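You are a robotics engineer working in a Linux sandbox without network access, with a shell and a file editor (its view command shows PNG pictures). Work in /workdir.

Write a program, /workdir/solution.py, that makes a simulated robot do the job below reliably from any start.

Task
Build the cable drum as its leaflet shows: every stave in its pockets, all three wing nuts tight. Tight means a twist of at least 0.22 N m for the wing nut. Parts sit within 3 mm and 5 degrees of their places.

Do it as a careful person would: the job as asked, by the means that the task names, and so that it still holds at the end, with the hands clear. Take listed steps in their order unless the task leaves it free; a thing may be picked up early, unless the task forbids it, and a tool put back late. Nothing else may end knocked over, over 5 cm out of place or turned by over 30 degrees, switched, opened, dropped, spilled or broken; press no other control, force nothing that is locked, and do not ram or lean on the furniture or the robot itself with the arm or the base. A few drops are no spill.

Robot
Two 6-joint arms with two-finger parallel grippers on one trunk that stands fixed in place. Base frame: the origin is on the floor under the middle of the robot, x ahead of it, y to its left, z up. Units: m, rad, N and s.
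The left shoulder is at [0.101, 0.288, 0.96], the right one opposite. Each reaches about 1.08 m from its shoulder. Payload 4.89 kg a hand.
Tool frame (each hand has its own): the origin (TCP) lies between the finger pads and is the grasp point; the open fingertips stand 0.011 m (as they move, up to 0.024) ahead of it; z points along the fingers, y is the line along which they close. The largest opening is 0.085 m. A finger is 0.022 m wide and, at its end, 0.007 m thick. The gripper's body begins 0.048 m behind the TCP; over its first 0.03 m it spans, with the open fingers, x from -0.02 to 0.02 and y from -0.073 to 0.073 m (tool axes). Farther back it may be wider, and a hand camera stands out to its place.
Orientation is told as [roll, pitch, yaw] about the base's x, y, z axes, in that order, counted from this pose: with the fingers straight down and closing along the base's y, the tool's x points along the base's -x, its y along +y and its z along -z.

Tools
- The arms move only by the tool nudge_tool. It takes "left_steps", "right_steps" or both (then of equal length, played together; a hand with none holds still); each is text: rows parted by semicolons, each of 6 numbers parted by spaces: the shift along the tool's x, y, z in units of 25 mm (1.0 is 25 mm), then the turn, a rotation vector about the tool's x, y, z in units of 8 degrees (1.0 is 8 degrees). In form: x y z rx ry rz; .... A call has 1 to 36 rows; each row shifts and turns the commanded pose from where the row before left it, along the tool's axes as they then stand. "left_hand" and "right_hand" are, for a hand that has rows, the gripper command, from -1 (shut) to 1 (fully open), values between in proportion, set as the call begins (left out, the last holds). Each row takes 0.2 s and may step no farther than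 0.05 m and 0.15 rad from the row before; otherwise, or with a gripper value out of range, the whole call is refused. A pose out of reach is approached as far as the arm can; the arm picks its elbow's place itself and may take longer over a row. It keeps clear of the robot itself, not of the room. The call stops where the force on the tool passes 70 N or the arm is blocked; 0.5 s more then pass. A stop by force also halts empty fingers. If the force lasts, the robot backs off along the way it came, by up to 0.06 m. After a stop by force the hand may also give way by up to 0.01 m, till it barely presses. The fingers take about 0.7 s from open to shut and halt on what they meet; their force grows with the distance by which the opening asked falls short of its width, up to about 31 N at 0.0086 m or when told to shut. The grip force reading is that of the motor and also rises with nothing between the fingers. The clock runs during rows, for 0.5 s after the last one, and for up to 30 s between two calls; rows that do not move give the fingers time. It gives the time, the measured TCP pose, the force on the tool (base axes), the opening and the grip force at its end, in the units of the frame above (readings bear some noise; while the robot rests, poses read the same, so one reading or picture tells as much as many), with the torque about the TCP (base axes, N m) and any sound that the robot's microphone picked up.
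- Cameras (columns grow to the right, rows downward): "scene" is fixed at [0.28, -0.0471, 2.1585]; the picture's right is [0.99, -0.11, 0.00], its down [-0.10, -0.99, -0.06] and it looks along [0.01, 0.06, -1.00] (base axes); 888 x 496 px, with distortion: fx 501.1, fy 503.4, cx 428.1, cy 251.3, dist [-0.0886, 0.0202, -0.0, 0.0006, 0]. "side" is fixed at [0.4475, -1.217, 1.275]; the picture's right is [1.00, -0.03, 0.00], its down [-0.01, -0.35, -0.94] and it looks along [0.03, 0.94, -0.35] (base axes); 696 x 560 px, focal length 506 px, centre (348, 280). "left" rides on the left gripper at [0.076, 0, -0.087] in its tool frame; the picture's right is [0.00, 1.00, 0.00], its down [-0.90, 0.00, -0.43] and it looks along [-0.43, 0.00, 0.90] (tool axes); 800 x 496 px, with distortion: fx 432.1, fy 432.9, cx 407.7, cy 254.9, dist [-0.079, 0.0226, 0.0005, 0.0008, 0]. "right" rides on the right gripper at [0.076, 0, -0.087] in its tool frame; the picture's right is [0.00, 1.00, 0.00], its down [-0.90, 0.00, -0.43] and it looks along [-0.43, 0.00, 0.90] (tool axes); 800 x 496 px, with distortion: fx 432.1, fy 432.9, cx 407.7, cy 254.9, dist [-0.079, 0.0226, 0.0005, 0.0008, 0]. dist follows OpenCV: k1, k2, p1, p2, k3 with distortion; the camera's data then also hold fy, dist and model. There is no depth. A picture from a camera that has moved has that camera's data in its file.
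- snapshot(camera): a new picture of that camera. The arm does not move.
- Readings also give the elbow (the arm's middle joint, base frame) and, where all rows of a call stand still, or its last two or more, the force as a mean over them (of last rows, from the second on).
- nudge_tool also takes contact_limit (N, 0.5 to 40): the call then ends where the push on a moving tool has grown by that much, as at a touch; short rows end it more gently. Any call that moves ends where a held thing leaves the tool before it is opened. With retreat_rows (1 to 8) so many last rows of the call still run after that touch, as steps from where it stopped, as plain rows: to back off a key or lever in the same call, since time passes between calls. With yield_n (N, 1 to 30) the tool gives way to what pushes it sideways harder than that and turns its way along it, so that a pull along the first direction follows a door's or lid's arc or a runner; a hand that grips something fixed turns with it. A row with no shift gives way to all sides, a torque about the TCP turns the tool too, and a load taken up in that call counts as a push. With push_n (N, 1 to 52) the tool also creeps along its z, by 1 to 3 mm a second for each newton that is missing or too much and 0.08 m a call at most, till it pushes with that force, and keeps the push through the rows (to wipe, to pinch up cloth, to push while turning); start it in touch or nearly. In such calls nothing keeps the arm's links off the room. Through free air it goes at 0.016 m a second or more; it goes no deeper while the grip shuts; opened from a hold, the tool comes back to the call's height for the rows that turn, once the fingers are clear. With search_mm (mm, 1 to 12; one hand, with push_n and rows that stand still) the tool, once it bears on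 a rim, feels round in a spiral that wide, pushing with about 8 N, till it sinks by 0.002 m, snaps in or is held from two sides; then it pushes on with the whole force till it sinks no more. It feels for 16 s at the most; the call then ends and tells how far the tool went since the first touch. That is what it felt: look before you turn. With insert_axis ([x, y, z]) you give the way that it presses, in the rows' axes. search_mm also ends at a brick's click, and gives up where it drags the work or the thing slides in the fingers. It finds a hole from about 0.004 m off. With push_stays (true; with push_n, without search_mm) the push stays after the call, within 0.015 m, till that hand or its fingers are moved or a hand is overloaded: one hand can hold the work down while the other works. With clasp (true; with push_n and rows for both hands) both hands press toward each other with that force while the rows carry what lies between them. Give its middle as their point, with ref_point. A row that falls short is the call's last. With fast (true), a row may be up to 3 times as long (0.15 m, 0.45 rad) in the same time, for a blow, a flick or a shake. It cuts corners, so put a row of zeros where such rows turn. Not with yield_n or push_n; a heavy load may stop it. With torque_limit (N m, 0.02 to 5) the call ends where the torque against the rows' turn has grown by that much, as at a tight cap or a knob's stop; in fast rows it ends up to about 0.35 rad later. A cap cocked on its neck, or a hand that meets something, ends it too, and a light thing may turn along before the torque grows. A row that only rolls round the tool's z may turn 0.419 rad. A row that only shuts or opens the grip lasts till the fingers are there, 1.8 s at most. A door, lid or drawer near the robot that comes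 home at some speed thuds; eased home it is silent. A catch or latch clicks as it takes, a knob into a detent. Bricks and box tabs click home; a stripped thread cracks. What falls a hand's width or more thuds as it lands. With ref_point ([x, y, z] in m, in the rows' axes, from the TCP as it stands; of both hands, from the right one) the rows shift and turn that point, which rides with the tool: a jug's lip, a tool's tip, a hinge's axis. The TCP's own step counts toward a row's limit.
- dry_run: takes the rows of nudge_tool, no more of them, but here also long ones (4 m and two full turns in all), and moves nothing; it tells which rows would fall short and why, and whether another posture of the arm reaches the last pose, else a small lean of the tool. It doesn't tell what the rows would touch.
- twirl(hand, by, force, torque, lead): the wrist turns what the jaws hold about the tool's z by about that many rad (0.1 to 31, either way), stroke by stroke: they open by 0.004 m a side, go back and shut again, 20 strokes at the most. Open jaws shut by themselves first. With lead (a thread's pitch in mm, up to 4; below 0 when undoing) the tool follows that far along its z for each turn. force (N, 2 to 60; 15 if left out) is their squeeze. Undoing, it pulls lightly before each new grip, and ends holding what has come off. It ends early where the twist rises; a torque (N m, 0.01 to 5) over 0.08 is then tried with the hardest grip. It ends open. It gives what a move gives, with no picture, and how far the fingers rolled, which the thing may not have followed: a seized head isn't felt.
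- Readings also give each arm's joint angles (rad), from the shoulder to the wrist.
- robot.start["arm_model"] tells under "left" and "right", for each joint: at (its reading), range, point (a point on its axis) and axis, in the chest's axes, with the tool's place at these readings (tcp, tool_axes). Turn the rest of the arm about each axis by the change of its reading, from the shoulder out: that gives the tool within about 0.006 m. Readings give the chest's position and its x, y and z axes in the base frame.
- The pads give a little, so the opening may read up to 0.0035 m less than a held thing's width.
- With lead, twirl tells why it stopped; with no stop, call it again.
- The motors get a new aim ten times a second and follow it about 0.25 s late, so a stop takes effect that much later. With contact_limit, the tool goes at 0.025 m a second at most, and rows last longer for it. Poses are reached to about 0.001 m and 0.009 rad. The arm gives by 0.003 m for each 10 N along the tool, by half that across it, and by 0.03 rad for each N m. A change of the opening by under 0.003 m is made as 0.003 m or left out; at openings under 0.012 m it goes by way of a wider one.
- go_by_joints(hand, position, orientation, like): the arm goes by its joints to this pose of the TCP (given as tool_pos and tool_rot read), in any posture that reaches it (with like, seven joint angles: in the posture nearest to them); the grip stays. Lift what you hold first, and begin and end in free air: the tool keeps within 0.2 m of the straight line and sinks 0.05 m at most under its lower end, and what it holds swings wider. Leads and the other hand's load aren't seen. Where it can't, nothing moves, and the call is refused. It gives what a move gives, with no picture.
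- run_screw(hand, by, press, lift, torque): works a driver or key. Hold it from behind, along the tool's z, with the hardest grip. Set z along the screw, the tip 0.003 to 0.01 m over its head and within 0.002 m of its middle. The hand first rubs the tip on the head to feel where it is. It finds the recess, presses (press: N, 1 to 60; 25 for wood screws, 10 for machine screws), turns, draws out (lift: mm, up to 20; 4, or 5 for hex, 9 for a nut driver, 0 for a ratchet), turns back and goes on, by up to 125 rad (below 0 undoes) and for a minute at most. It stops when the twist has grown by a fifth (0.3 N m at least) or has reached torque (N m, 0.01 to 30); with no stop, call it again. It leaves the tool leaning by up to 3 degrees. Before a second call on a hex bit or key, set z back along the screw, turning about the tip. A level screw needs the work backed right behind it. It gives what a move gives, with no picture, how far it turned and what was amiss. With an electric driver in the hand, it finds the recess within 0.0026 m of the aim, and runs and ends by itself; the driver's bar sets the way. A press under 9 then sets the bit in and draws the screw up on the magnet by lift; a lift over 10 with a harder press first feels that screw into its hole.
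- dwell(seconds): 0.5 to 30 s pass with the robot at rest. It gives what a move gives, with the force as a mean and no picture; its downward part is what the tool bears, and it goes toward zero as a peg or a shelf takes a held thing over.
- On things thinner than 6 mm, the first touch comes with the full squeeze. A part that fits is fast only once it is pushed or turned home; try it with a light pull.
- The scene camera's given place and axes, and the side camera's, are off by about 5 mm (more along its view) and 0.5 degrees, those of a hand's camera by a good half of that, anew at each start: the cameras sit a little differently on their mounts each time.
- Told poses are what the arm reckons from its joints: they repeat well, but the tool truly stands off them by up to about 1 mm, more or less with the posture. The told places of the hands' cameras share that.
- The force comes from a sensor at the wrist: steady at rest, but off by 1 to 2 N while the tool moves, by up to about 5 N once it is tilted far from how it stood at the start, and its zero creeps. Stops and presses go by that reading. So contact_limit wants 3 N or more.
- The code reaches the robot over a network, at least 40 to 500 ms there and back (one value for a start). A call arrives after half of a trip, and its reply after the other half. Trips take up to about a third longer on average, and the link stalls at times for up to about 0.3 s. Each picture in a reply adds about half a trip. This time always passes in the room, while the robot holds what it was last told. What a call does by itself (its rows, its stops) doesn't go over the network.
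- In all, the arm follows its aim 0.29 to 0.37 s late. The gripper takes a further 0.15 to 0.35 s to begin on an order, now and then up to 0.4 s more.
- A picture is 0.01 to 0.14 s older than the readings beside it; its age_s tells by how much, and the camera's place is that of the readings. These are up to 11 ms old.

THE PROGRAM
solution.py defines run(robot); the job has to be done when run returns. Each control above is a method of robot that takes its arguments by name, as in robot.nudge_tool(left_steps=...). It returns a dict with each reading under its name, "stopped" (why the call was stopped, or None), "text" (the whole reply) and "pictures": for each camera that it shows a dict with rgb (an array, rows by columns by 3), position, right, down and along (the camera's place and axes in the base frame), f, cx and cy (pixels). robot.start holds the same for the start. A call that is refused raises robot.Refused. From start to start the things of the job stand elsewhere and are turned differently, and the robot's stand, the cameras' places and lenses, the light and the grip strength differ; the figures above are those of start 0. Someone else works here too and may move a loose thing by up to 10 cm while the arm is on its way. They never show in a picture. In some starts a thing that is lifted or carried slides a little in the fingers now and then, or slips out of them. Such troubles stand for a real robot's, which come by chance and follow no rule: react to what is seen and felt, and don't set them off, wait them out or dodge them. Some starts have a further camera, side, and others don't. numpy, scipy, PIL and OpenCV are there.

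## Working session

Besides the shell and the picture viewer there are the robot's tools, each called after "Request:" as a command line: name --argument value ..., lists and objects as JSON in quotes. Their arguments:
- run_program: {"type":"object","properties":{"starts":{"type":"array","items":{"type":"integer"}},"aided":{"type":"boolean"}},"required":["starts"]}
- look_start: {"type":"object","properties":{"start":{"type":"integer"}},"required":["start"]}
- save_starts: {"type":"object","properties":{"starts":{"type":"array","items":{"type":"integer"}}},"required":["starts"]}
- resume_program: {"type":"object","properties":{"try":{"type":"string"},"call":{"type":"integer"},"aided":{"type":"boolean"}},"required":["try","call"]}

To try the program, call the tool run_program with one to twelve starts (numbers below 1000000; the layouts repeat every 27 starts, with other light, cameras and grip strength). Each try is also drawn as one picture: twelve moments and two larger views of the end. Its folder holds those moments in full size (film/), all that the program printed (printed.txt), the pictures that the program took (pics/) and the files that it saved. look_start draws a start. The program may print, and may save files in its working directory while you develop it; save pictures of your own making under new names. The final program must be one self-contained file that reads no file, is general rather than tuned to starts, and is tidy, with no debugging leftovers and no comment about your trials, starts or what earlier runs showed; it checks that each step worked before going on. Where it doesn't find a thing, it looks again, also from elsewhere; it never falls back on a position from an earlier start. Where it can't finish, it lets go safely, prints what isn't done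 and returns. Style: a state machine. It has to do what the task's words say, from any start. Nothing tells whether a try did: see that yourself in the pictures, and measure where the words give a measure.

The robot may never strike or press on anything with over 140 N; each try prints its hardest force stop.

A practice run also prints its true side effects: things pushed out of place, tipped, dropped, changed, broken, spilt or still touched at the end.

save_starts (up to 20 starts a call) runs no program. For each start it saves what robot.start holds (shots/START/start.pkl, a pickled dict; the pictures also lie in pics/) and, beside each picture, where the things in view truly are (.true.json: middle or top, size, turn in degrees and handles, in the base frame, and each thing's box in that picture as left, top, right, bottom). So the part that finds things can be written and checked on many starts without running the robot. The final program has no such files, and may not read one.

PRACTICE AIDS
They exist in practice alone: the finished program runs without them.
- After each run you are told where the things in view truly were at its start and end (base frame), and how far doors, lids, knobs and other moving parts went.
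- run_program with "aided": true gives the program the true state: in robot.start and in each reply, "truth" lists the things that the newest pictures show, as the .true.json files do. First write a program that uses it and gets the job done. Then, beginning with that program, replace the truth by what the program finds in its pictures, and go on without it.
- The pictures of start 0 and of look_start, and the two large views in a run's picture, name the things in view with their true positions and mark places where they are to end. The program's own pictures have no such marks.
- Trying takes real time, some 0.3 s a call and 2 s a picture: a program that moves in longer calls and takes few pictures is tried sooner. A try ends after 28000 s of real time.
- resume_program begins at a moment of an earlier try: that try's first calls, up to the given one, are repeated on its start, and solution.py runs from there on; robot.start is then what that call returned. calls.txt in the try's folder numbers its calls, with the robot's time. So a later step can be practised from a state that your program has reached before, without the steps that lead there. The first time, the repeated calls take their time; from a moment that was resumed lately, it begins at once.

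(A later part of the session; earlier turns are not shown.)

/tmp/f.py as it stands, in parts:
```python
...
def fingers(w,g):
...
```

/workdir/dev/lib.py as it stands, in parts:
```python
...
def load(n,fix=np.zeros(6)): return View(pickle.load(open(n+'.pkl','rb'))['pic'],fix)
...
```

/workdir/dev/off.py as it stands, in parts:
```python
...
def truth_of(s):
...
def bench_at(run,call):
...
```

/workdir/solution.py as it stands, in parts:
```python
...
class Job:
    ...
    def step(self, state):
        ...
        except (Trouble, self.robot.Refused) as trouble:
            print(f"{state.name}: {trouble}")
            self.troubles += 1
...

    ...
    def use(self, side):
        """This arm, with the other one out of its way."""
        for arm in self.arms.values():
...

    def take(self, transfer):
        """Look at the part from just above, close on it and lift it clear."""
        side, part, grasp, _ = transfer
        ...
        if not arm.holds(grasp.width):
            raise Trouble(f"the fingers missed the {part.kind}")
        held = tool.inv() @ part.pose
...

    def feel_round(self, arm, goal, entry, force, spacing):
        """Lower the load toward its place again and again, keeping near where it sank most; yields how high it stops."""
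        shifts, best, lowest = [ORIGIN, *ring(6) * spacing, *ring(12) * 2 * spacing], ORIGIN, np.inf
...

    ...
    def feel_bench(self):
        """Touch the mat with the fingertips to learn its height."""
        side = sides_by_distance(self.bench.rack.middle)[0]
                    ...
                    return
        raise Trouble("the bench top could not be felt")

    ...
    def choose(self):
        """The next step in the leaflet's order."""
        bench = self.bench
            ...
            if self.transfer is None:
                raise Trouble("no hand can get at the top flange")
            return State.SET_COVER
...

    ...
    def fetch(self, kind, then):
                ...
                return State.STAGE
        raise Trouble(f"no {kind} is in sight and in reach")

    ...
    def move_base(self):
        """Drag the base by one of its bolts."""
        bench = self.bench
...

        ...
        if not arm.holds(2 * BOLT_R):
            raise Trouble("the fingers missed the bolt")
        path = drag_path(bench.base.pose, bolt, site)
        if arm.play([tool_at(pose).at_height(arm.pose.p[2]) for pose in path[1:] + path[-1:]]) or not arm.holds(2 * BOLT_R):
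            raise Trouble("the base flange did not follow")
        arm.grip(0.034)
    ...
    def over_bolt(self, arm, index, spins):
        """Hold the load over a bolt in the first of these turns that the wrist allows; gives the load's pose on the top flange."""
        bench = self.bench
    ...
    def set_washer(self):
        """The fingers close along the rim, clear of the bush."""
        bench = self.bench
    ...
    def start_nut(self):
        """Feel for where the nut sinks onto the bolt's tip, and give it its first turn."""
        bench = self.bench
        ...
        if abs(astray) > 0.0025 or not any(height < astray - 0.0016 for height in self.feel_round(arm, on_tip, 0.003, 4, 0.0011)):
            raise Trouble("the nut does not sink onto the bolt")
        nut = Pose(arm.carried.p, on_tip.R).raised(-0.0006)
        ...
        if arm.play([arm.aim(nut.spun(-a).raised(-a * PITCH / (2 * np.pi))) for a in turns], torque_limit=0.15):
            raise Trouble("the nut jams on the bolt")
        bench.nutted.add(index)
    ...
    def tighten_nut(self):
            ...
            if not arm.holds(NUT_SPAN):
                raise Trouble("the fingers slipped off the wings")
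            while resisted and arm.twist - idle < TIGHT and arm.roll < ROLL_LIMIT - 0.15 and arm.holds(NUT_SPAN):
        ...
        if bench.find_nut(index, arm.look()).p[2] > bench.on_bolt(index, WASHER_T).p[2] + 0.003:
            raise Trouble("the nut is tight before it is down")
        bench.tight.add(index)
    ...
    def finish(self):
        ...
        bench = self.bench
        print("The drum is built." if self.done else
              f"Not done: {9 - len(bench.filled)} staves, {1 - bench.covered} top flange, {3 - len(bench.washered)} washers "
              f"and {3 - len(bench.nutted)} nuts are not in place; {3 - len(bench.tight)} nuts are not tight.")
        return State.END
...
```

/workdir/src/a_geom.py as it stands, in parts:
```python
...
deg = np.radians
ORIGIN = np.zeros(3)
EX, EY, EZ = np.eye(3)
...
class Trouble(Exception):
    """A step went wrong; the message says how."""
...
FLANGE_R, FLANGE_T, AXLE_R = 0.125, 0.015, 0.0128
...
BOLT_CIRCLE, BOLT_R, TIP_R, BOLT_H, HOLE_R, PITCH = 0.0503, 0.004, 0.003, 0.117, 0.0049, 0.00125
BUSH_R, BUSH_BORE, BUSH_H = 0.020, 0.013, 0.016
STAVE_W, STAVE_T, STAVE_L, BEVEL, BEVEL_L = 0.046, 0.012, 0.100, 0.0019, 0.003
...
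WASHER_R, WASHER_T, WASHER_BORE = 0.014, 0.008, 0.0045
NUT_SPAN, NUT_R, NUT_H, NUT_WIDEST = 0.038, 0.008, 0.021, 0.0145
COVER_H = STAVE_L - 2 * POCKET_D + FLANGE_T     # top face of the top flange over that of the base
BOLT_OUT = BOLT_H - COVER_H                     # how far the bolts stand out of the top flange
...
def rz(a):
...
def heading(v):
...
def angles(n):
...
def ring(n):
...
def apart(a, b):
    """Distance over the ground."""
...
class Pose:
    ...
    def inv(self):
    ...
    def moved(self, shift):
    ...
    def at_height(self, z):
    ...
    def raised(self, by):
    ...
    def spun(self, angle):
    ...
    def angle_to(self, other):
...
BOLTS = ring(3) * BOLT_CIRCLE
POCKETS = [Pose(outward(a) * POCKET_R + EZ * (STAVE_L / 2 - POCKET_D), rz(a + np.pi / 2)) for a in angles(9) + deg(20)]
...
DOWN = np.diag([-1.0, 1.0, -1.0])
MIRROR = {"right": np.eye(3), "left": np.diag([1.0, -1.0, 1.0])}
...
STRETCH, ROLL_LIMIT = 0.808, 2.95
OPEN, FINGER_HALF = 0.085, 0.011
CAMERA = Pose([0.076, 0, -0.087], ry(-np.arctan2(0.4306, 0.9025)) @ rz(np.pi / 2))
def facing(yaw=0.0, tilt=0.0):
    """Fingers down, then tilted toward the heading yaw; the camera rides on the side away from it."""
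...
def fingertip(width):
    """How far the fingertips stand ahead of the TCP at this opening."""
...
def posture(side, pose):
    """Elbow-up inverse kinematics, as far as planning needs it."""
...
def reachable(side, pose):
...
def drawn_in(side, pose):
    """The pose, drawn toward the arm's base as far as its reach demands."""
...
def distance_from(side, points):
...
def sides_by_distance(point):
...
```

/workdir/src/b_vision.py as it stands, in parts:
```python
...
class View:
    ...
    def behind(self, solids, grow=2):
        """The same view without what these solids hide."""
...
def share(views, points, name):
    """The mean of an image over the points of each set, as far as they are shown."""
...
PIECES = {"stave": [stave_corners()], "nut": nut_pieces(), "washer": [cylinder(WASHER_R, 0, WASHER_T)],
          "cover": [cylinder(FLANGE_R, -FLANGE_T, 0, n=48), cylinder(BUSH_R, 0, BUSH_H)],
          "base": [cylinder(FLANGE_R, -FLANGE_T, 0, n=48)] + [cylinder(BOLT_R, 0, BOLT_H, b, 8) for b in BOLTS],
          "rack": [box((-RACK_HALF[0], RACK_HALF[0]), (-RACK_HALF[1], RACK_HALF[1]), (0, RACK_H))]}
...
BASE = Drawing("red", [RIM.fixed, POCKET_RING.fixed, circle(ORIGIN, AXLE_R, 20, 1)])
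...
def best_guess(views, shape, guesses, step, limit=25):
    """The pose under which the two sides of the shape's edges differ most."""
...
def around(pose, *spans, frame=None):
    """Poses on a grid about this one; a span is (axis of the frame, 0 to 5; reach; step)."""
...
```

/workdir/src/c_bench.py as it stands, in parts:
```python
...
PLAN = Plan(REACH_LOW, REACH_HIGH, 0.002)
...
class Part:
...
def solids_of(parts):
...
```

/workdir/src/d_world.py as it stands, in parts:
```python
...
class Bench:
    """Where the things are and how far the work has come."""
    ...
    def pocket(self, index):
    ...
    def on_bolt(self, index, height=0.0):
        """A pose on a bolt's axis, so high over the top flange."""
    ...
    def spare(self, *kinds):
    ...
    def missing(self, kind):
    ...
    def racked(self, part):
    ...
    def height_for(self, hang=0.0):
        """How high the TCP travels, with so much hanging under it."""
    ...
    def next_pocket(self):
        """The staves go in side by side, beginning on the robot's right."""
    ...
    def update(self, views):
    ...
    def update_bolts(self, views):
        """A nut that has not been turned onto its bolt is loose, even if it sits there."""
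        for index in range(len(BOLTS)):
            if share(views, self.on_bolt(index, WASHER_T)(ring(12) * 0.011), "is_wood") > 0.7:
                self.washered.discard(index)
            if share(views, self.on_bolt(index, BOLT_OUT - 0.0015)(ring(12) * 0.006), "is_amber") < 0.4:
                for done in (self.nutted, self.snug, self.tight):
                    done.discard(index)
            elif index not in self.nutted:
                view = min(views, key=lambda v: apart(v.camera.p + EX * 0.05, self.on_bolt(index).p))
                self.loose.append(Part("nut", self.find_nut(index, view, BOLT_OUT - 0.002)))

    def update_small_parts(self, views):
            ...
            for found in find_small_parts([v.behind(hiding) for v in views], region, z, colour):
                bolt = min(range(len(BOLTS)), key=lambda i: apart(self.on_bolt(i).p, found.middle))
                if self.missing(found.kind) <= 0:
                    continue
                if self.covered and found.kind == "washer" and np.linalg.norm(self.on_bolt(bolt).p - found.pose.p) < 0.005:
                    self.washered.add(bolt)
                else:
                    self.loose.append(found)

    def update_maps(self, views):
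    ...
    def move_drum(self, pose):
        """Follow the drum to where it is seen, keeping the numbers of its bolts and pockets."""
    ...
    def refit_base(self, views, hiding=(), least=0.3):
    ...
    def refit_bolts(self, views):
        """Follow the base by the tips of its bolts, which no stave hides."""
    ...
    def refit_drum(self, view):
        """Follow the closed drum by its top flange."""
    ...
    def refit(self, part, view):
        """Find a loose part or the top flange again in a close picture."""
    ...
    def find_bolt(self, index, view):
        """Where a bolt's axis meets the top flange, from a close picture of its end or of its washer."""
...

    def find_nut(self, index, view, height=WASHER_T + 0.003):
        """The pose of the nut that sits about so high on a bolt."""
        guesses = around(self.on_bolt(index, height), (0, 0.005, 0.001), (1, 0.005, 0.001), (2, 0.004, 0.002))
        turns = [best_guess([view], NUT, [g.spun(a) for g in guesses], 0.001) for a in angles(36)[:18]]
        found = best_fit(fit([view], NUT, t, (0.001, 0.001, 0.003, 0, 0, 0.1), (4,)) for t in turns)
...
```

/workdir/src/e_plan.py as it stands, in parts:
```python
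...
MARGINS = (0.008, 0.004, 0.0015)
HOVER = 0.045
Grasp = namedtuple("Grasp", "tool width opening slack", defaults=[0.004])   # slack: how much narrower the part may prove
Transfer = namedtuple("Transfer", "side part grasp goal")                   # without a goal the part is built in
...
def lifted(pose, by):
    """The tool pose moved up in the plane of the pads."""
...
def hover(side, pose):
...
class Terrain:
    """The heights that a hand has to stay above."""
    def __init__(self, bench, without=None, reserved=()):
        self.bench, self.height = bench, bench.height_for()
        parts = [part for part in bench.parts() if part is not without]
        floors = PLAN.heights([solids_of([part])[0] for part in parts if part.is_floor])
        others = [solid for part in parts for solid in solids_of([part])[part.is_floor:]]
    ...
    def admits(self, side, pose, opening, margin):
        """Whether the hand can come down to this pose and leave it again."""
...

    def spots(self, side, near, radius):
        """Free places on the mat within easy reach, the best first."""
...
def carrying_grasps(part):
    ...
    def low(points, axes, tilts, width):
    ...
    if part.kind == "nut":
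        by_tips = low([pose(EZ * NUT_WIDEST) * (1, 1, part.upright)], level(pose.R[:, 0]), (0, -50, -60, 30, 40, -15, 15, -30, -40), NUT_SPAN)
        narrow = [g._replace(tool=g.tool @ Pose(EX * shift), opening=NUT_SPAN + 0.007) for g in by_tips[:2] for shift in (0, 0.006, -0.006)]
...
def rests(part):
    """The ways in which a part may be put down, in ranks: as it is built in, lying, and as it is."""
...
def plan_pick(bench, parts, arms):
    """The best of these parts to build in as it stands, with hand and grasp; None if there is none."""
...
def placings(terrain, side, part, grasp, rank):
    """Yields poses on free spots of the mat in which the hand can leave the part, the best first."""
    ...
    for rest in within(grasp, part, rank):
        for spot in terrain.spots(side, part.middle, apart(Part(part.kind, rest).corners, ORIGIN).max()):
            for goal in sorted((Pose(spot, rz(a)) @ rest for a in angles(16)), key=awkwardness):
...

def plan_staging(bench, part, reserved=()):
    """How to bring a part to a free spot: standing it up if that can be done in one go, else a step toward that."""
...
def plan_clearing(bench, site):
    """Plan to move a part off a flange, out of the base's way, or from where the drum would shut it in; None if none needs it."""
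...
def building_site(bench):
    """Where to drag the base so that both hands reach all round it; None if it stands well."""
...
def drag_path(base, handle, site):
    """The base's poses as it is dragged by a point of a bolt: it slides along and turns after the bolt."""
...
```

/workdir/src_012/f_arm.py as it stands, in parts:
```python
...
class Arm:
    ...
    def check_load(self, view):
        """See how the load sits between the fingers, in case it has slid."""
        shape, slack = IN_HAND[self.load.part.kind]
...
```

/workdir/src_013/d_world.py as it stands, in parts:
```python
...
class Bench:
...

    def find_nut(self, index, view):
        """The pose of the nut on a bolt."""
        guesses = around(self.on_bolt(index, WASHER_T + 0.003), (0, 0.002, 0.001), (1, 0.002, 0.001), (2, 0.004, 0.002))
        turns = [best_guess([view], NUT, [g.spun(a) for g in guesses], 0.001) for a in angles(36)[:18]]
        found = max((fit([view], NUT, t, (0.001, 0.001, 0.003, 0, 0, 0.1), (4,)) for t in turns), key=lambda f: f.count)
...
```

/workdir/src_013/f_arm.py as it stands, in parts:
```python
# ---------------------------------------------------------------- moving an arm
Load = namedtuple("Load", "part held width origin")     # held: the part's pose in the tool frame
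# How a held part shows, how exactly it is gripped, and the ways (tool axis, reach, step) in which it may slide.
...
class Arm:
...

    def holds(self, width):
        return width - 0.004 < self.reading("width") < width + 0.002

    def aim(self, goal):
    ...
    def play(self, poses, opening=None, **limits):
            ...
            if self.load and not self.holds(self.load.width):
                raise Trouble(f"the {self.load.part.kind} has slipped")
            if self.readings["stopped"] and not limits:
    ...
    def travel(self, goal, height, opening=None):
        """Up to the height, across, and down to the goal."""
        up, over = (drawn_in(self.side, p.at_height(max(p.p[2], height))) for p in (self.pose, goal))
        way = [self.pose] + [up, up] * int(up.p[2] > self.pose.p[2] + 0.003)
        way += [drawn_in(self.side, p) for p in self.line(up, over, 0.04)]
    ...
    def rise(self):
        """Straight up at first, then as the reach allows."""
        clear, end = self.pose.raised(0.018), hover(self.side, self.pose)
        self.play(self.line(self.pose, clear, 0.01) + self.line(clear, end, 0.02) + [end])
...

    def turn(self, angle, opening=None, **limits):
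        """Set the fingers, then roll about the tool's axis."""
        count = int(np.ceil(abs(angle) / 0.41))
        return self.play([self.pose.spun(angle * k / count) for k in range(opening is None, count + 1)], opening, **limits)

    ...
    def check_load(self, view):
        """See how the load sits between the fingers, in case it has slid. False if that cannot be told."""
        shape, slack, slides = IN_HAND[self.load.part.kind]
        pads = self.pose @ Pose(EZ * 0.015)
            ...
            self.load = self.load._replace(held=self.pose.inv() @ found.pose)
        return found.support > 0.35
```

```bash
cd /workdir && cat > dev/sub.py <<'E'
def sub(f,a,b):
    s=open('/workdir/src/'+f).read();assert s.count(a)==1,(f,a,s.count(a));open('/workdir/src/'+f,'w').write(s.replace(a,b))
E
python3 - <<'E'
exec(open('/workdir/dev/sub.py').read())
sub('e_plan.py','low([pose(EZ * NUT_WIDEST) * (1, 1, part.upright)],','low([pose(EZ * NUT_WIDEST)],')
sub('e_plan.py','''        self.bench, self.height = bench, bench.height_for()
''','''        self.bench, self.height = bench, bench.height_for()
        self.spots = functools.lru_cache(maxsize=None)(self.find_spots)
''')
sub('e_plan.py','    def spots(self, side, near, radius):','    def find_spots(self, side, near, radius):')
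sub('e_plan.py','terrain.spots(side, part.middle, apart(Part(part.kind, rest).corners, ORIGIN).max())','terrain.spots(side, tuple(part.middle), round(apart(Part(part.kind, rest).corners, ORIGIN).max(), 3))')
sub('a_geom.py','NUT_SPAN, NUT_R, NUT_H, NUT_WIDEST = 0.038, 0.008, 0.021, 0.0145','NUT_SPAN, NUT_R, NUT_H, NUT_WIDEST, WING_T = 0.038, 0.008, 0.021, 0.0145, 0.0044')
sub('d_world.py','''        """A nut that has not been turned onto its bolt is loose, even if it sits there."""
        for index in range(len(BOLTS)):
            if share(views, self.on_bolt(index, WASHER_T)(ring(12) * 0.011), "is_wood") > 0.7:
                self.washered.discard(index)
            if share(views, self.on_bolt(index, BOLT_OUT - 0.0015)(ring(12) * 0.006), "is_amber") < 0.4:
                for done in (self.nutted, self.snug, self.tight):
                    done.discard(index)
            elif index not in self.nutted:
                view = min(views, key=lambda v: apart(v.camera.p + EX * 0.05, self.on_bolt(index).p))
                self.loose.append(Part("nut", self.find_nut(index, view, BOLT_OUT - 0.002)))
''','''        def having(colour, height, radius):
            return {i for i in range(len(BOLTS)) if share(views, self.on_bolt(i, height)(ring(12) * radius), colour) > 0.4}

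        self.washered = having("is_grey", WASHER_T, 0.0115)
        self.nutted = having("is_amber", BOLT_OUT - 0.0015, 0.006)
        self.snug &= self.nutted
        self.tight &= self.nutted
''')
sub('d_world.py','''                bolt = min(range(len(BOLTS)), key=lambda i: apart(self.on_bolt(i).p, found.middle))
                if self.missing(found.kind) <= 0:
                    continue
                if self.covered and found.kind == "washer" and np.linalg.norm(self.on_bolt(bolt).p - found.pose.p) < 0.005:
                    self.washered.add(bolt)
                else:
                    self.loose.append(found)
''','''                if self.missing(found.kind) > 0:
                    self.loose.append(found)
''')
sub('d_world.py','''    def find_nut(self, index, view, height=WASHER_T + 0.003):
        """The pose of the nut that sits about so high on a bolt."""
        guesses = around(self.on_bolt(index, height), (0, 0.005, 0.001), (1, 0.005, 0.001), (2, 0.004, 0.002))
''','''    def find_nut(self, index, view):
        """The pose of the nut on a bolt."""
        guesses = around(self.on_bolt(index, WASHER_T + 0.003), (0, 0.005, 0.001), (1, 0.005, 0.001), (2, 0.004, 0.002))
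''')
sub('f_arm.py','''Load = namedtuple("Load", "part held width origin")     # held: the part's pose in the tool frame''','''Load = namedtuple("Load", "kind held width")        # held: the part's pose in the tool frame''')
sub('f_arm.py','''    def holds(self, width):
        return width - 0.004 < self.reading("width") < width + 0.002
''','''    def holds(self, width, slack=0.004):
        return width - slack < self.reading("width") < width + 0.002

    def take_over(self, kind, held):
        self.load = Load(kind, held, self.reading("width") + 0.001)
''')
sub('f_arm.py','{self.load.part.kind} has slipped','{self.load.kind} has slipped')
sub('f_arm.py','IN_HAND[self.load.part.kind]','IN_HAND[self.load.kind]')
sub('f_arm.py','''        """Up to the height, across, and down to the goal."""
        up, over = (drawn_in(self.side, p.at_height(max(p.p[2], height))) for p in (self.pose, goal))
''','''        """Up to the height, across, and down to the goal. The fingers are set only once they are up."""
        up, over = (drawn_in(self.side, p.at_height(max(p.p[2], height))) for p in (self.pose, goal))
        if opening is not None and abs(opening - self.reading("width")) > 0.003 and up.p[2] > self.pose.p[2] + 0.015:
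            self.move(up)
''')
sub('f_arm.py','''        clear, end = self.pose.raised(0.018), hover(self.side, self.pose)''','''        clear, end = lifted(self.pose, 0.018), hover(self.side, self.pose)''')
sub('f_arm.py','''    def turn(self, angle, opening=None, **limits):
        """Set the fingers, then roll about the tool's axis."""
        count = int(np.ceil(abs(angle) / 0.41))
''','''    def turn(self, angle, opening=None, step=0.41, **limits):
        """Set the fingers, then roll about the tool's axis."""
        count = int(np.ceil(abs(angle) / step))
''')
sub('f_arm.py','''        """See how the load sits between the fingers, in case it has slid. False if that cannot be told."""''','''        """See how the load sits between the fingers, in case it has slid."""''')
sub('f_arm.py','''
        return found.support > 0.35''','')
E
cat > src/g_job.py <<'E'


# ---------------------------------------------------------------- the job
class State(Enum):
    SURVEY = auto()
    CHOOSE = auto()
    MOVE_BASE = auto()
    SIGHT_BOLTS = auto()
    PICK = auto()
    STAGE = auto()
    SET_STAVE = auto()
    SET_COVER = auto()
    SET_WASHER = auto()
    START_NUT = auto()
    RUN_NUT = auto()
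    TIGHTEN_NUT = auto()
    INSPECT = auto()
    RECOVER = auto()
    LEAVE = auto()
    REPORT = auto()
    END = auto()


BUILDS = {"stave": State.SET_STAVE, "cover": State.SET_COVER, "washer": State.SET_WASHER, "nut": State.START_NUT}
PARK = {side: Pose(flip @ (0.48, -0.42, 1.06), DOWN) for side, flip in MIRROR.items()}
# Where the hands look from, round by round: x, y, z, then heading and tilt in degrees.
ROUNDS = [{"right": [(0.68, -0.14, 1.08, 0, 0), (0.8, -0.2, 1.08, 0, 8), (0.68, -0.4, 1.08, 0, 0)],
           "left": [(0.68, 0.4, 1.08, 0, 0), (0.86, 0.36, 1.08, 0, 8), (0.82, 0.12, 1.08, 0, 15), (0.68, 0.12, 1.08, 0, 0)]},
          {"right": [(0.74, -0.46, 1.06, 20, 5), (0.86, -0.3, 1.06, 20, 15), (0.8, -0.06, 1.06, 10, 18), (0.64, -0.24, 1.06, 0, 0)],
           "left": [(0.74, 0.46, 1.06, -20, 5), (0.92, 0.3, 1.06, 0, 22), (0.76, 0.02, 1.06, -10, 10), (0.62, 0.24, 1.06, 0, 0)]},
          {"right": [(0.94, -0.36, 1.02, 150, -20), (0.9, -0.08, 1.02, 150, -20)],
           "left": [(0.96, 0.42, 1.02, -150, -20), (0.88, 0.26, 1.02, -150, -22), (0.86, 0.06, 1.02, -150, -22)]}]
SNUG, TIGHT = 0.15, 0.3         # N m; the task asks for 0.22
LAST_ROLL = ROLL_LIMIT - 0.15
PATIENCE, TROUBLE_COST = 130, 10    # steps without progress, and how many of them a trouble counts for


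class Job:
    def __init__(self, robot):
        readings = dict(robot.start)
        self.arms = {side: Arm(robot, side, readings) for side in MIRROR}
        self.bench = Bench()
        self.transfer = None
        self.surveys = self.progress = self.effort = 0
        self.done = False

    def step(self, state):
        """Run one state and give the next."""
        try:
            following = getattr(self, state.name.lower())()
        except Exception as trouble:
            print(f"{state.name}: {trouble}")
            self.effort += TROUBLE_COST
            following = State.REPORT if state is State.LEAVE else State.RECOVER
        self.effort += 1
        if self.bench.progress > self.progress:
            self.progress, self.effort, self.bench.failed_grasps = self.bench.progress, 0, []
        given_up = self.effort > PATIENCE and state in (State.RECOVER, State.CHOOSE)
        return State.LEAVE if given_up else following

    # ------------------------------------------------------------ shared actions
    def travel(self, arm, goal, opening=None):
        hang = 0.0
        if arm.load:
            corners = arm.load.held(np.concatenate(PIECES[arm.load.kind]))
            hang = -min((corners @ pose.R[2]).min() for pose in [arm.pose] + arm.line(arm.pose, goal, 1))
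        arm.travel(goal, self.bench.height_for(hang) if self.bench.base else PARK[arm.side].p[2], opening)

    def park(self, arm):
        if apart(arm.pose.p, PARK[arm.side].p) > 0.06:
            self.travel(arm, PARK[arm.side])

    def use(self, side):
        """This arm, with the other one out of its way."""
        for arm in self.arms.values():
            if arm.side != side:
                self.park(arm)
        return self.arms[side]

    def use_nearest(self, point):
        return self.use(min(MIRROR, key=lambda side: apart(self.arms[side].pose.p, point)))

    def look_from(self, vantages):
        views = []
        for side in vantages:
            arm, shots = self.use(side), []
            for x, y, z, yaw, tilt in vantages[side]:
                self.travel(arm, drawn_in(side, Pose((x, y, z), facing(deg(yaw), deg(tilt)))), OPEN)
                shots.append(arm.shoot())
            if arm.mount is None:
                arm.calibrate([shot[0] for shot in shots])
            views += map(arm.view, shots)
        return views

    def look_at_drum(self, arm):
        self.travel(arm, Pose(self.bench.base.middle + EX * 0.01, DOWN).at_height(self.bench.height_for()), OPEN)
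        return arm.look()

    def feel_bench(self):
        """Touch the mat with the fingertips to learn its height."""
        side = sides_by_distance(self.bench.rack.middle)[0]
        terrain = Terrain(self.bench)
        for spot in terrain.find_spots(side, self.bench.base.middle, 0.01):
            tool = Pose(spot + EZ * fingertip(0.02), DOWN)
            if terrain.admits(side, tool, 0.02, MARGINS[0]):
                arm = self.use(side)
                self.travel(arm, tool.raised(0.02), 0.02)
                touched = arm.feel(tool.raised(-0.01), 4, 0.002)
                z = arm.pose.p[2] - fingertip(arm.reading("width"))
                arm.move(hover(side, arm.pose))
                if touched and abs(z - spot[2]) < 0.006:
                    self.bench.z, self.bench.z_felt = z, True
                    return
        raise Trouble("the bench top could not be felt")

    def set_down(self, arm, goal):
        """Put the load on the bench and see that it stays so."""
        self.travel(arm, hover(arm.side, arm.aim(goal)))
        arm.check_load(arm.look())
        arm.move(drawn_in(arm.side, arm.aim(goal).raised(0.015)), step=0.015)
        arm.feel(arm.aim(goal).raised(-0.008), 5)
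        part = Part(arm.load.kind, Pose([*arm.carried.p[:2], goal.p[2]], goal.R))
        if part.kind == "cover":
            self.bench.cover = part
        else:
            self.bench.loose.append(part)
        arm.move(arm.pose.raised(0.0005))
        arm.let_go()
        part.pose = self.bench.refit(part, arm.look())

    def feel_round(self, arm, goal, entry, force, spacing):
        """Lower the load toward its place again and again, keeping near where it sank most; yields how high it stops."""
        shifts, best, lowest = [ORIGIN, *ring(6) * spacing, *ring(12) * 2 * spacing], ORIGIN, np.inf
        for _ in range(14):
            shift = shifts.pop(np.argmin(apart(shifts, best) + 0.1 * apart(shifts, ORIGIN)))
            height = arm.touch_down(goal.moved(shift), entry, force)
            yield height
            if height < lowest - 0.0006:
                best, lowest = shift, height

    def seat(self, arm, goal, entry, force, spacing):
        """Lower the load into its place. Where it stops early, it may also have slid in the fingers."""
        for _ in range(3):
            for height in self.feel_round(arm, goal, entry, force, spacing):
                if height < 0.0035:
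                    return
                believed = arm.carried
                arm.check_load(arm.look())
                if np.linalg.norm(arm.carried.p - believed.p) > 0.002:
                    break
            else:
                break
        raise Trouble(f"the {arm.load.kind} does not go into its place")

    def over_bolt(self, arm, index, spins):
        """Hold the load over a bolt in the first of these turns that the wrist allows; gives the load's pose on the top flange."""
        bench = self.bench
        over = bench.on_bolt(index, BOLT_OUT + 0.03)
        spin = next((a for a in spins if reachable(arm.side, arm.aim(over.spun(a)))), None)
        if spin is None:
            raise Trouble("the bolt is out of reach")
        self.travel(arm, arm.aim(over.spun(spin)))
        view = arm.look()
        arm.check_load(view)
        return bench.find_bolt(index, view.behind(solids_of([Part(arm.load.kind, arm.carried)]), 1)).spun(spin)

    def come_round_nut(self, index, turn, opening, tips_at):
        """Bring the fingers round the nut on a bolt, turned so to its wings, with their tips at the height that tips_at gives."""
        above = Pose(self.bench.on_bolt(index, BUSH_H + 0.025 + HOVER).p, DOWN)
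        arm = self.use_nearest(above.p)
        if np.linalg.norm(arm.pose.p - above.p) > 0.012:
            self.travel(arm, above, NUT_SPAN + 0.01)
        nut = self.bench.find_nut(index, arm.look())
        tools = [Pose(nut.p, facing(nut.yaw + turn + a)).at_height(tips_at(nut) + fingertip(opening - 0.01)) for a in angles(2)]
        tool = min(tools, key=lambda t: abs(posture(arm.side, t).roll + LAST_ROLL - np.pi / 2))
        arm.move(tool.at_height(arm.pose.p[2]), opening)
        arm.lower(tool)
        return arm, tool

    # ------------------------------------------------------------ states
    def survey(self):
        """Look all over the bench, from more places as long as a part is missing."""
        bench, views, first = self.bench, [], self.surveys % 2
        self.surveys += 1
        for vantages in (ROUNDS[first], ROUNDS[1 - first], ROUNDS[2]):
            views += self.look_from(vantages)
            bench.update(views)
            if not bench.z_felt:
                self.feel_bench()
                bench.update(views)
            if bench.cover_in_the_way or all(bench.missing(kind) <= 0 for kind in ("stave", "washer", "nut")):
                break
        return State.CHOOSE

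    def choose(self):
        """The next step in the leaflet's order."""
        bench = self.bench
        if bench.cover_in_the_way:
            self.transfer = self.plan_cover()._replace(goal=Pose(bench.cover_home.p, rz(bench.cover.pose.yaw)))
            return State.PICK
        if not bench.covered:
            site = building_site(bench)
            self.transfer = plan_clearing(bench, bench.base.middle if site is None else site)
            if self.transfer:
                return State.PICK
            if site is not None:
                return State.MOVE_BASE
            if len(bench.filled) < len(POCKETS):
                return self.fetch("stave")
            self.transfer = self.plan_cover()
            return State.SIGHT_BOLTS
        if len(bench.washered) < len(BOLTS):
            return self.fetch("washer")
        if bench.nutted - bench.snug:
            return State.RUN_NUT
        if len(bench.nutted) < len(BOLTS):
            return self.fetch("nut")
        return State.TIGHTEN_NUT if bench.snug - bench.tight else State.INSPECT

    def plan_cover(self):
        transfer = plan_pick(self.bench, [self.bench.cover], self.arms)
        if transfer is None:
            self.bench.failed_grasps = []
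            raise Trouble("no hand can get at the top flange")
        return transfer

    def fetch(self, kind):
        """Plan to pick a part of this kind, or first to bring one to where it can be picked. Staves out of the rack go first."""
        bench = self.bench
        parts = sorted(bench.spare(kind), key=lambda p: min(distance_from(side, p.middle) for side in MIRROR))
        for group in ([p for p in parts if not bench.racked(p)], [p for p in parts if bench.racked(p)]):
            self.transfer = plan_pick(bench, group, self.arms) or next(filter(None, (plan_staging(bench, p) for p in group)), None)
            if self.transfer:
                return State.PICK
        bench.failed_grasps = []
        raise Trouble(f"no {kind} is in sight and in reach")

    def move_base(self):
        """Drag the base by one of its bolts."""
        bench = self.bench
        site = building_site(bench)
        side, handle, R = plan_drag(bench, site)
        arm = self.use(side)
        self.travel(arm, drawn_in(side, Pose(bench.base.pose(handle), R).raised(0.07)), 0.034)
        bench.refit_base([arm.look()])
        arm.lower(Pose(bench.base.pose(handle), R))
        arm.grip(0)
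        if not arm.holds(2 * BOLT_R):
            raise Trouble("the fingers missed the bolt")
        path = drag_path(bench.base.pose, handle, site)
        arm.play([Pose(pose(handle), R).at_height(arm.pose.p[2]) for pose in path[1:] + path[-1:]])
        if not arm.holds(2 * BOLT_R):
            raise Trouble("the base flange did not follow")
        arm.grip(0.034)
        arm.move(arm.pose.raised(0.09))
        views = [arm.look()]
        bench.base.pose = best_guess(views, BASE, around(path[-1], (0, 0.021, 0.003), (1, 0.021, 0.003), (5, deg(16), deg(2))), 0.003, 60)
        bench.refit_base(views)
        return State.CHOOSE

    def sight_bolts(self):
        """The top flange will hide the bolts from the hand that carries it, so that hand looks at them first."""
        self.bench.refit_bolts([self.look_at_drum(self.use(self.transfer.side))])
        return State.PICK

    def pick(self):
        """Look at the part from just above, close on it and lift it clear."""
        bench, (side, part, grasp, goal) = self.bench, self.transfer
        arm, expected = self.use(side), part.pose
        bench.failed_grasps.append(grasp.tool)
        self.travel(arm, hover(side, grasp.tool), grasp.opening)
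        part.pose = bench.refit(part, arm.look())
        if np.linalg.norm(part.pose.p - expected.p) > 0.006 or part.pose.angle_to(expected) > deg(12):
            return State.CHOOSE
        tool = part.pose @ expected.inv() @ grasp.tool
        arm.lower(tool)
        arm.grip(0)
        if not arm.holds(grasp.width, grasp.slack):
            raise Trouble(f"the fingers missed the {part.kind}")
        bench.failed_grasps.pop()
        bench.loose = [other for other in bench.loose if other is not part]
        held = tool.inv() @ part.pose
        held.p[::2] = (arm.pose.inv() @ part.pose).p[::2]       # across the pads the fingers have centred it
        arm.take_over(part.kind, held)
        arm.rise()
        return State.STAGE if goal else BUILDS[part.kind]

    def stage(self):
        self.set_down(self.arms[self.transfer.side], self.transfer.goal)
        return State.CHOOSE

    def set_stave(self):
        """The camera looks from the side of the ring that is still open. The full ring is checked by a survey."""
        bench, arm = self.bench, self.arms[self.transfer.side]
        index = bench.next_pocket()

        def cost(flip):
            tool = arm.aim(bench.pocket(index).spun(flip))
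            return abs(posture(arm.side, tool).roll) > ROLL_LIMIT - 0.1, tool.R[:, 0] @ bench.pocket(index).R[:, 0] < 0

        flip = min(angles(2), key=cost)
        self.travel(arm, drawn_in(arm.side, arm.aim(bench.pocket(index).spun(flip).at_height(bench.height_for(STAVE_L / 2)))))
        view = arm.look()
        arm.check_load(view)
        bench.refit_base([view], [Part("stave", arm.carried)])
        goal = bench.pocket(index).spun(flip)
        arm.move(arm.aim(goal.raised(0.013)), step=0.03)
        self.seat(arm, goal, 0.013, 8, 0.0015)
        bench.filled.add(index)
        arm.let_go(0.01)
        return State.CHOOSE if len(bench.filled) < len(POCKETS) else State.SURVEY

    def set_cover(self):
        bench, arm = self.bench, self.arms[self.transfer.side]
        goal = min((bench.base.pose.spun(a).raised(COVER_H) for a in angles(3)), key=arm.carried.angle_to)
        entry = BOLT_OUT + FLANGE_T + 0.004
        self.travel(arm, arm.aim(goal.raised(entry + 0.012)))
        arm.check_load(arm.look())
        self.seat(arm, goal, entry, 10, 0.0016)
        bench.covered = True
        bench.move_drum(bench.base.pose)
        arm.let_go(0.016)
        bench.refit_drum(self.look_at_drum(arm))
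        return State.CHOOSE

    def set_washer(self):
        """The fingers close along the rim, clear of the bush."""
        bench, arm = self.bench, self.arms[self.transfer.side]
        index = min(set(range(len(BOLTS))) - bench.washered)
        inward = heading(-BOLTS[index]) - arm.load.held.inv().yaw
        self.seat(arm, self.over_bolt(arm, index, inward + deg([0, 25, -25, 50, -50])), BOLT_OUT + 0.003, 5, 0.0015)
        bench.washered.add(index)
        arm.let_go(0.01)
        return State.CHOOSE

    def start_nut(self):
        """Feel for where the nut sinks onto the bolt's tip, and give it its first turn."""
        bench, arm = self.bench, self.arms[self.transfer.side]
        index = min(set(range(len(BOLTS))) - bench.nutted)
        spins = sorted(angles(48), key=lambda a: abs(posture(arm.side, arm.aim(bench.on_bolt(index).spun(a))).roll + LAST_ROLL - 0.05))
        on_tip = self.over_bolt(arm, index, spins).raised(BOLT_OUT)
        if arm.load.held.lean > deg(7):
            raise Trouble("the nut sits askew in the fingers")
        beside = arm.touch_down(on_tip.moved(on_tip.R[:, 0] * 0.0035), 0.003, 4)
        if abs(beside) > 0.0025 or not any(height < beside - 0.0016 for height in self.feel_round(arm, on_tip, 0.003, 4, 0.0011)):
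            raise Trouble("the nut does not sink onto the bolt")
        nut = Pose(arm.carried.p, on_tip.R).raised(-0.0006)
        arm.move(arm.aim(nut))
        first = arm.roll
        way = [arm.aim(nut.spun(-a).raised(-a * PITCH / (2 * np.pi))) for a in np.arange(0.135, LAST_ROLL - first, 0.135)]
        if arm.play(way, torque_limit=0.25):
            arm.move(arm.aim(nut))
            if not arm.feel(arm.pose.raised(0.01), 6):
                raise Trouble("the nut jams on the bolt")
        bench.nutted.add(index)
        arm.let_go(0.01)
        return State.CHOOSE

    def run_nut(self):
        """Half turns by the wing tips, with the fingertips just over the bush, until the nut bears."""
        bench, opening = self.bench, NUT_SPAN + 0.01
        index = min(bench.nutted - bench.snug)
        arm, tool = self.come_round_nut(index, np.pi / 2, opening, lambda nut: bench.on_bolt(index, BUSH_H + 0.0035).p[2])
        for _ in range(16):
            bears = arm.turn(LAST_ROLL - arm.roll, 0, torque_limit=SNUG)
            if not arm.holds(NUT_SPAN):
                raise Trouble("the fingers slipped off the wings")
            if bears:
                break
            arm.turn(-np.pi, opening)
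            arm.settle(Pose(tool.p, facing(arm.pose.yaw + np.pi)), 0.0006)
        arm.let_go(0.01)
        nut = bench.find_nut(index, arm.look())
        down = nut.p[2] < bench.on_bolt(index, WASHER_T + 0.003).p[2]
        if bears and down:
            bench.snug.add(index)
        elif not bears and not down:
            print("The nut has not caught the thread.")
            bench.nutted.remove(index)
            bench.loose.append(Part("nut", nut))
        return State.CHOOSE

    def tighten_nut(self):
        """The last twist is given with the pads flat on the wings, just over the hub."""
        bench = self.bench
        index = min(bench.snug - bench.tight)
        seat = bench.on_bolt(index, WASHER_T).p[2]
        arm, _ = self.come_round_nut(index, 0, 0.018, lambda nut: max(nut.p[2], seat) + 0.0125)
        arm.grip(0)
        if not arm.holds(WING_T):
            raise Trouble("the fingers missed the wings")
        idle, tight = arm.twist, False
        arm.turn(LAST_ROLL - 0.15 - arm.roll, step=0.14, torque_limit=TIGHT - 0.03)
        while not tight and arm.roll < LAST_ROLL and arm.holds(WING_T + 0.002, 0.006):
            arm.turn(0.12)
            tight = arm.twist - idle > TIGHT
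        arm.let_go(0.014)
        if tight and bench.find_nut(index, arm.look()).p[2] > seat + 0.003:
            raise Trouble("the nut is tight before it is down")
        if tight:
            bench.tight.add(index)
        return State.CHOOSE

    def inspect(self):
        """A last look: the top flange lies on the drum, and every bolt has its washer and its nut."""
        bench = self.bench
        view = self.look_at_drum(self.use_nearest(bench.base.middle))
        bench.refit_drum(view)
        bench.update_bolts([view])
        self.done = len(bench.washered & bench.tight) == len(BOLTS)
        return State.LEAVE if self.done else State.SURVEY

    def recover(self):
        """Put down what a hand still holds and get clear; then everything is looked at anew."""
        for arm in self.arms.values():
            if arm.load and arm.reading("width") > 0.003:
                part = Part(arm.load.kind, arm.carried)
                arm.take_over(part.kind, arm.pose.inv() @ part.pose)
                self.set_down(arm, resting_place(self.bench, arm.side, part, Grasp(arm.pose, arm.load.width, arm.load.width + 0.012)))
            elif arm.load or self.bench.base and arm.pose.p[2] < self.bench.height_for() - 0.01:
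                arm.let_go()
        return State.SURVEY

    def leave(self):
        """Take both hands away; what one still holds is lowered until it bears."""
        for arm in self.arms.values():
            if arm.load:
                arm.load = None
                arm.feel(arm.pose.at_height(self.bench.z), 5, 0.005)
                arm.let_go()
            self.park(arm)
        return State.REPORT

    def report(self):
        bench = self.bench
        print("The drum is built." if self.done else
              f"Not done: {9 - len(bench.filled)} staves, {1 - bench.covered} top flange, {3 - len(bench.washered)} washers "
              f"and {3 - len(bench.nutted)} nuts are not in place; {3 - len(bench.tight)} nuts are not tight.")
        return State.END


def run(robot):
    job, state = Job(robot), State.SURVEY
    while state is not State.END:
        state = job.step(state)
E
python3 - <<'E'
exec(open('/workdir/dev/sub.py').read())
sub('e_plan.py','''def plan_staging(bench, part, reserved=()):''','''def resting_place(bench, side, part, grasp):
    """Where to put down a part that a hand holds."""
    if part.kind == "cover":
        return Pose(bench.cover_home.p, rz(part.pose.yaw))
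    terrain = Terrain(bench)
    for rank in rests(part):
        for goal in placings(terrain, side, part, grasp, rank):
            return goal
    raise Trouble(f"there is no room to put the {part.kind} down")


def plan_staging(bench, part, reserved=()):''')
sub('g_job.py','''            self.transfer = self.plan_cover()._replace(goal=Pose(bench.cover_home.p, rz(bench.cover.pose.yaw)))
''','''            side, cover, grasp, _ = self.plan_cover()
            self.transfer = Transfer(side, cover, grasp, resting_place(bench, side, cover, grasp))
''')
E
cat > /tmp/r3.py <<'E'
exec(open('/workdir/dev/off.py').read())
for side,vs in ROUNDS[2].items():
    for x,y,z,yaw,tilt in vs:
        p=Pose((x,y,z),facing(deg(yaw),deg(tilt)));c=p@CAMERA
        print(side,np.round(posture(side,p)[:4],3),reachable(side,p),c.p,c.R[:,2])
b=bench_at('012_start11',43);m=b.clutter>0.8;print(PLAN.xy[m].min(0),PLAN.xy[m].max(0),b.clutter.max())
print([t for t in truth_of(11) if 'leaf' in t['name'] or 'ink' in t['name']])
E
python3 /tmp/r3.py
```

```text
right [ 0.753 -0.312  1.73  -2.684] True [ 0.9761 -0.3808  1.1277] [-0.0831  0.048  -0.9954]
right [ 0.795 -0.242  1.825 -2.345] True [ 0.9361 -0.1008  1.1277] [-0.0831  0.048  -0.9954]
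left [ 0.767 -0.322  1.708  2.753] True [0.9961 0.4408 1.1277] [-0.0831 -0.048  -0.9954]
left [ 0.709 -0.318  1.79   2.558] True [0.9128 0.2789 1.1291] [-0.053  -0.0306 -0.9981]
left [ 0.765 -0.254  1.862  2.306] True [0.8928 0.0789 1.1291] [-0.053  -0.0306 -0.9981]
[ 1.042 -0.134] [1.288 0.3  ] 1.0186274
[]
```

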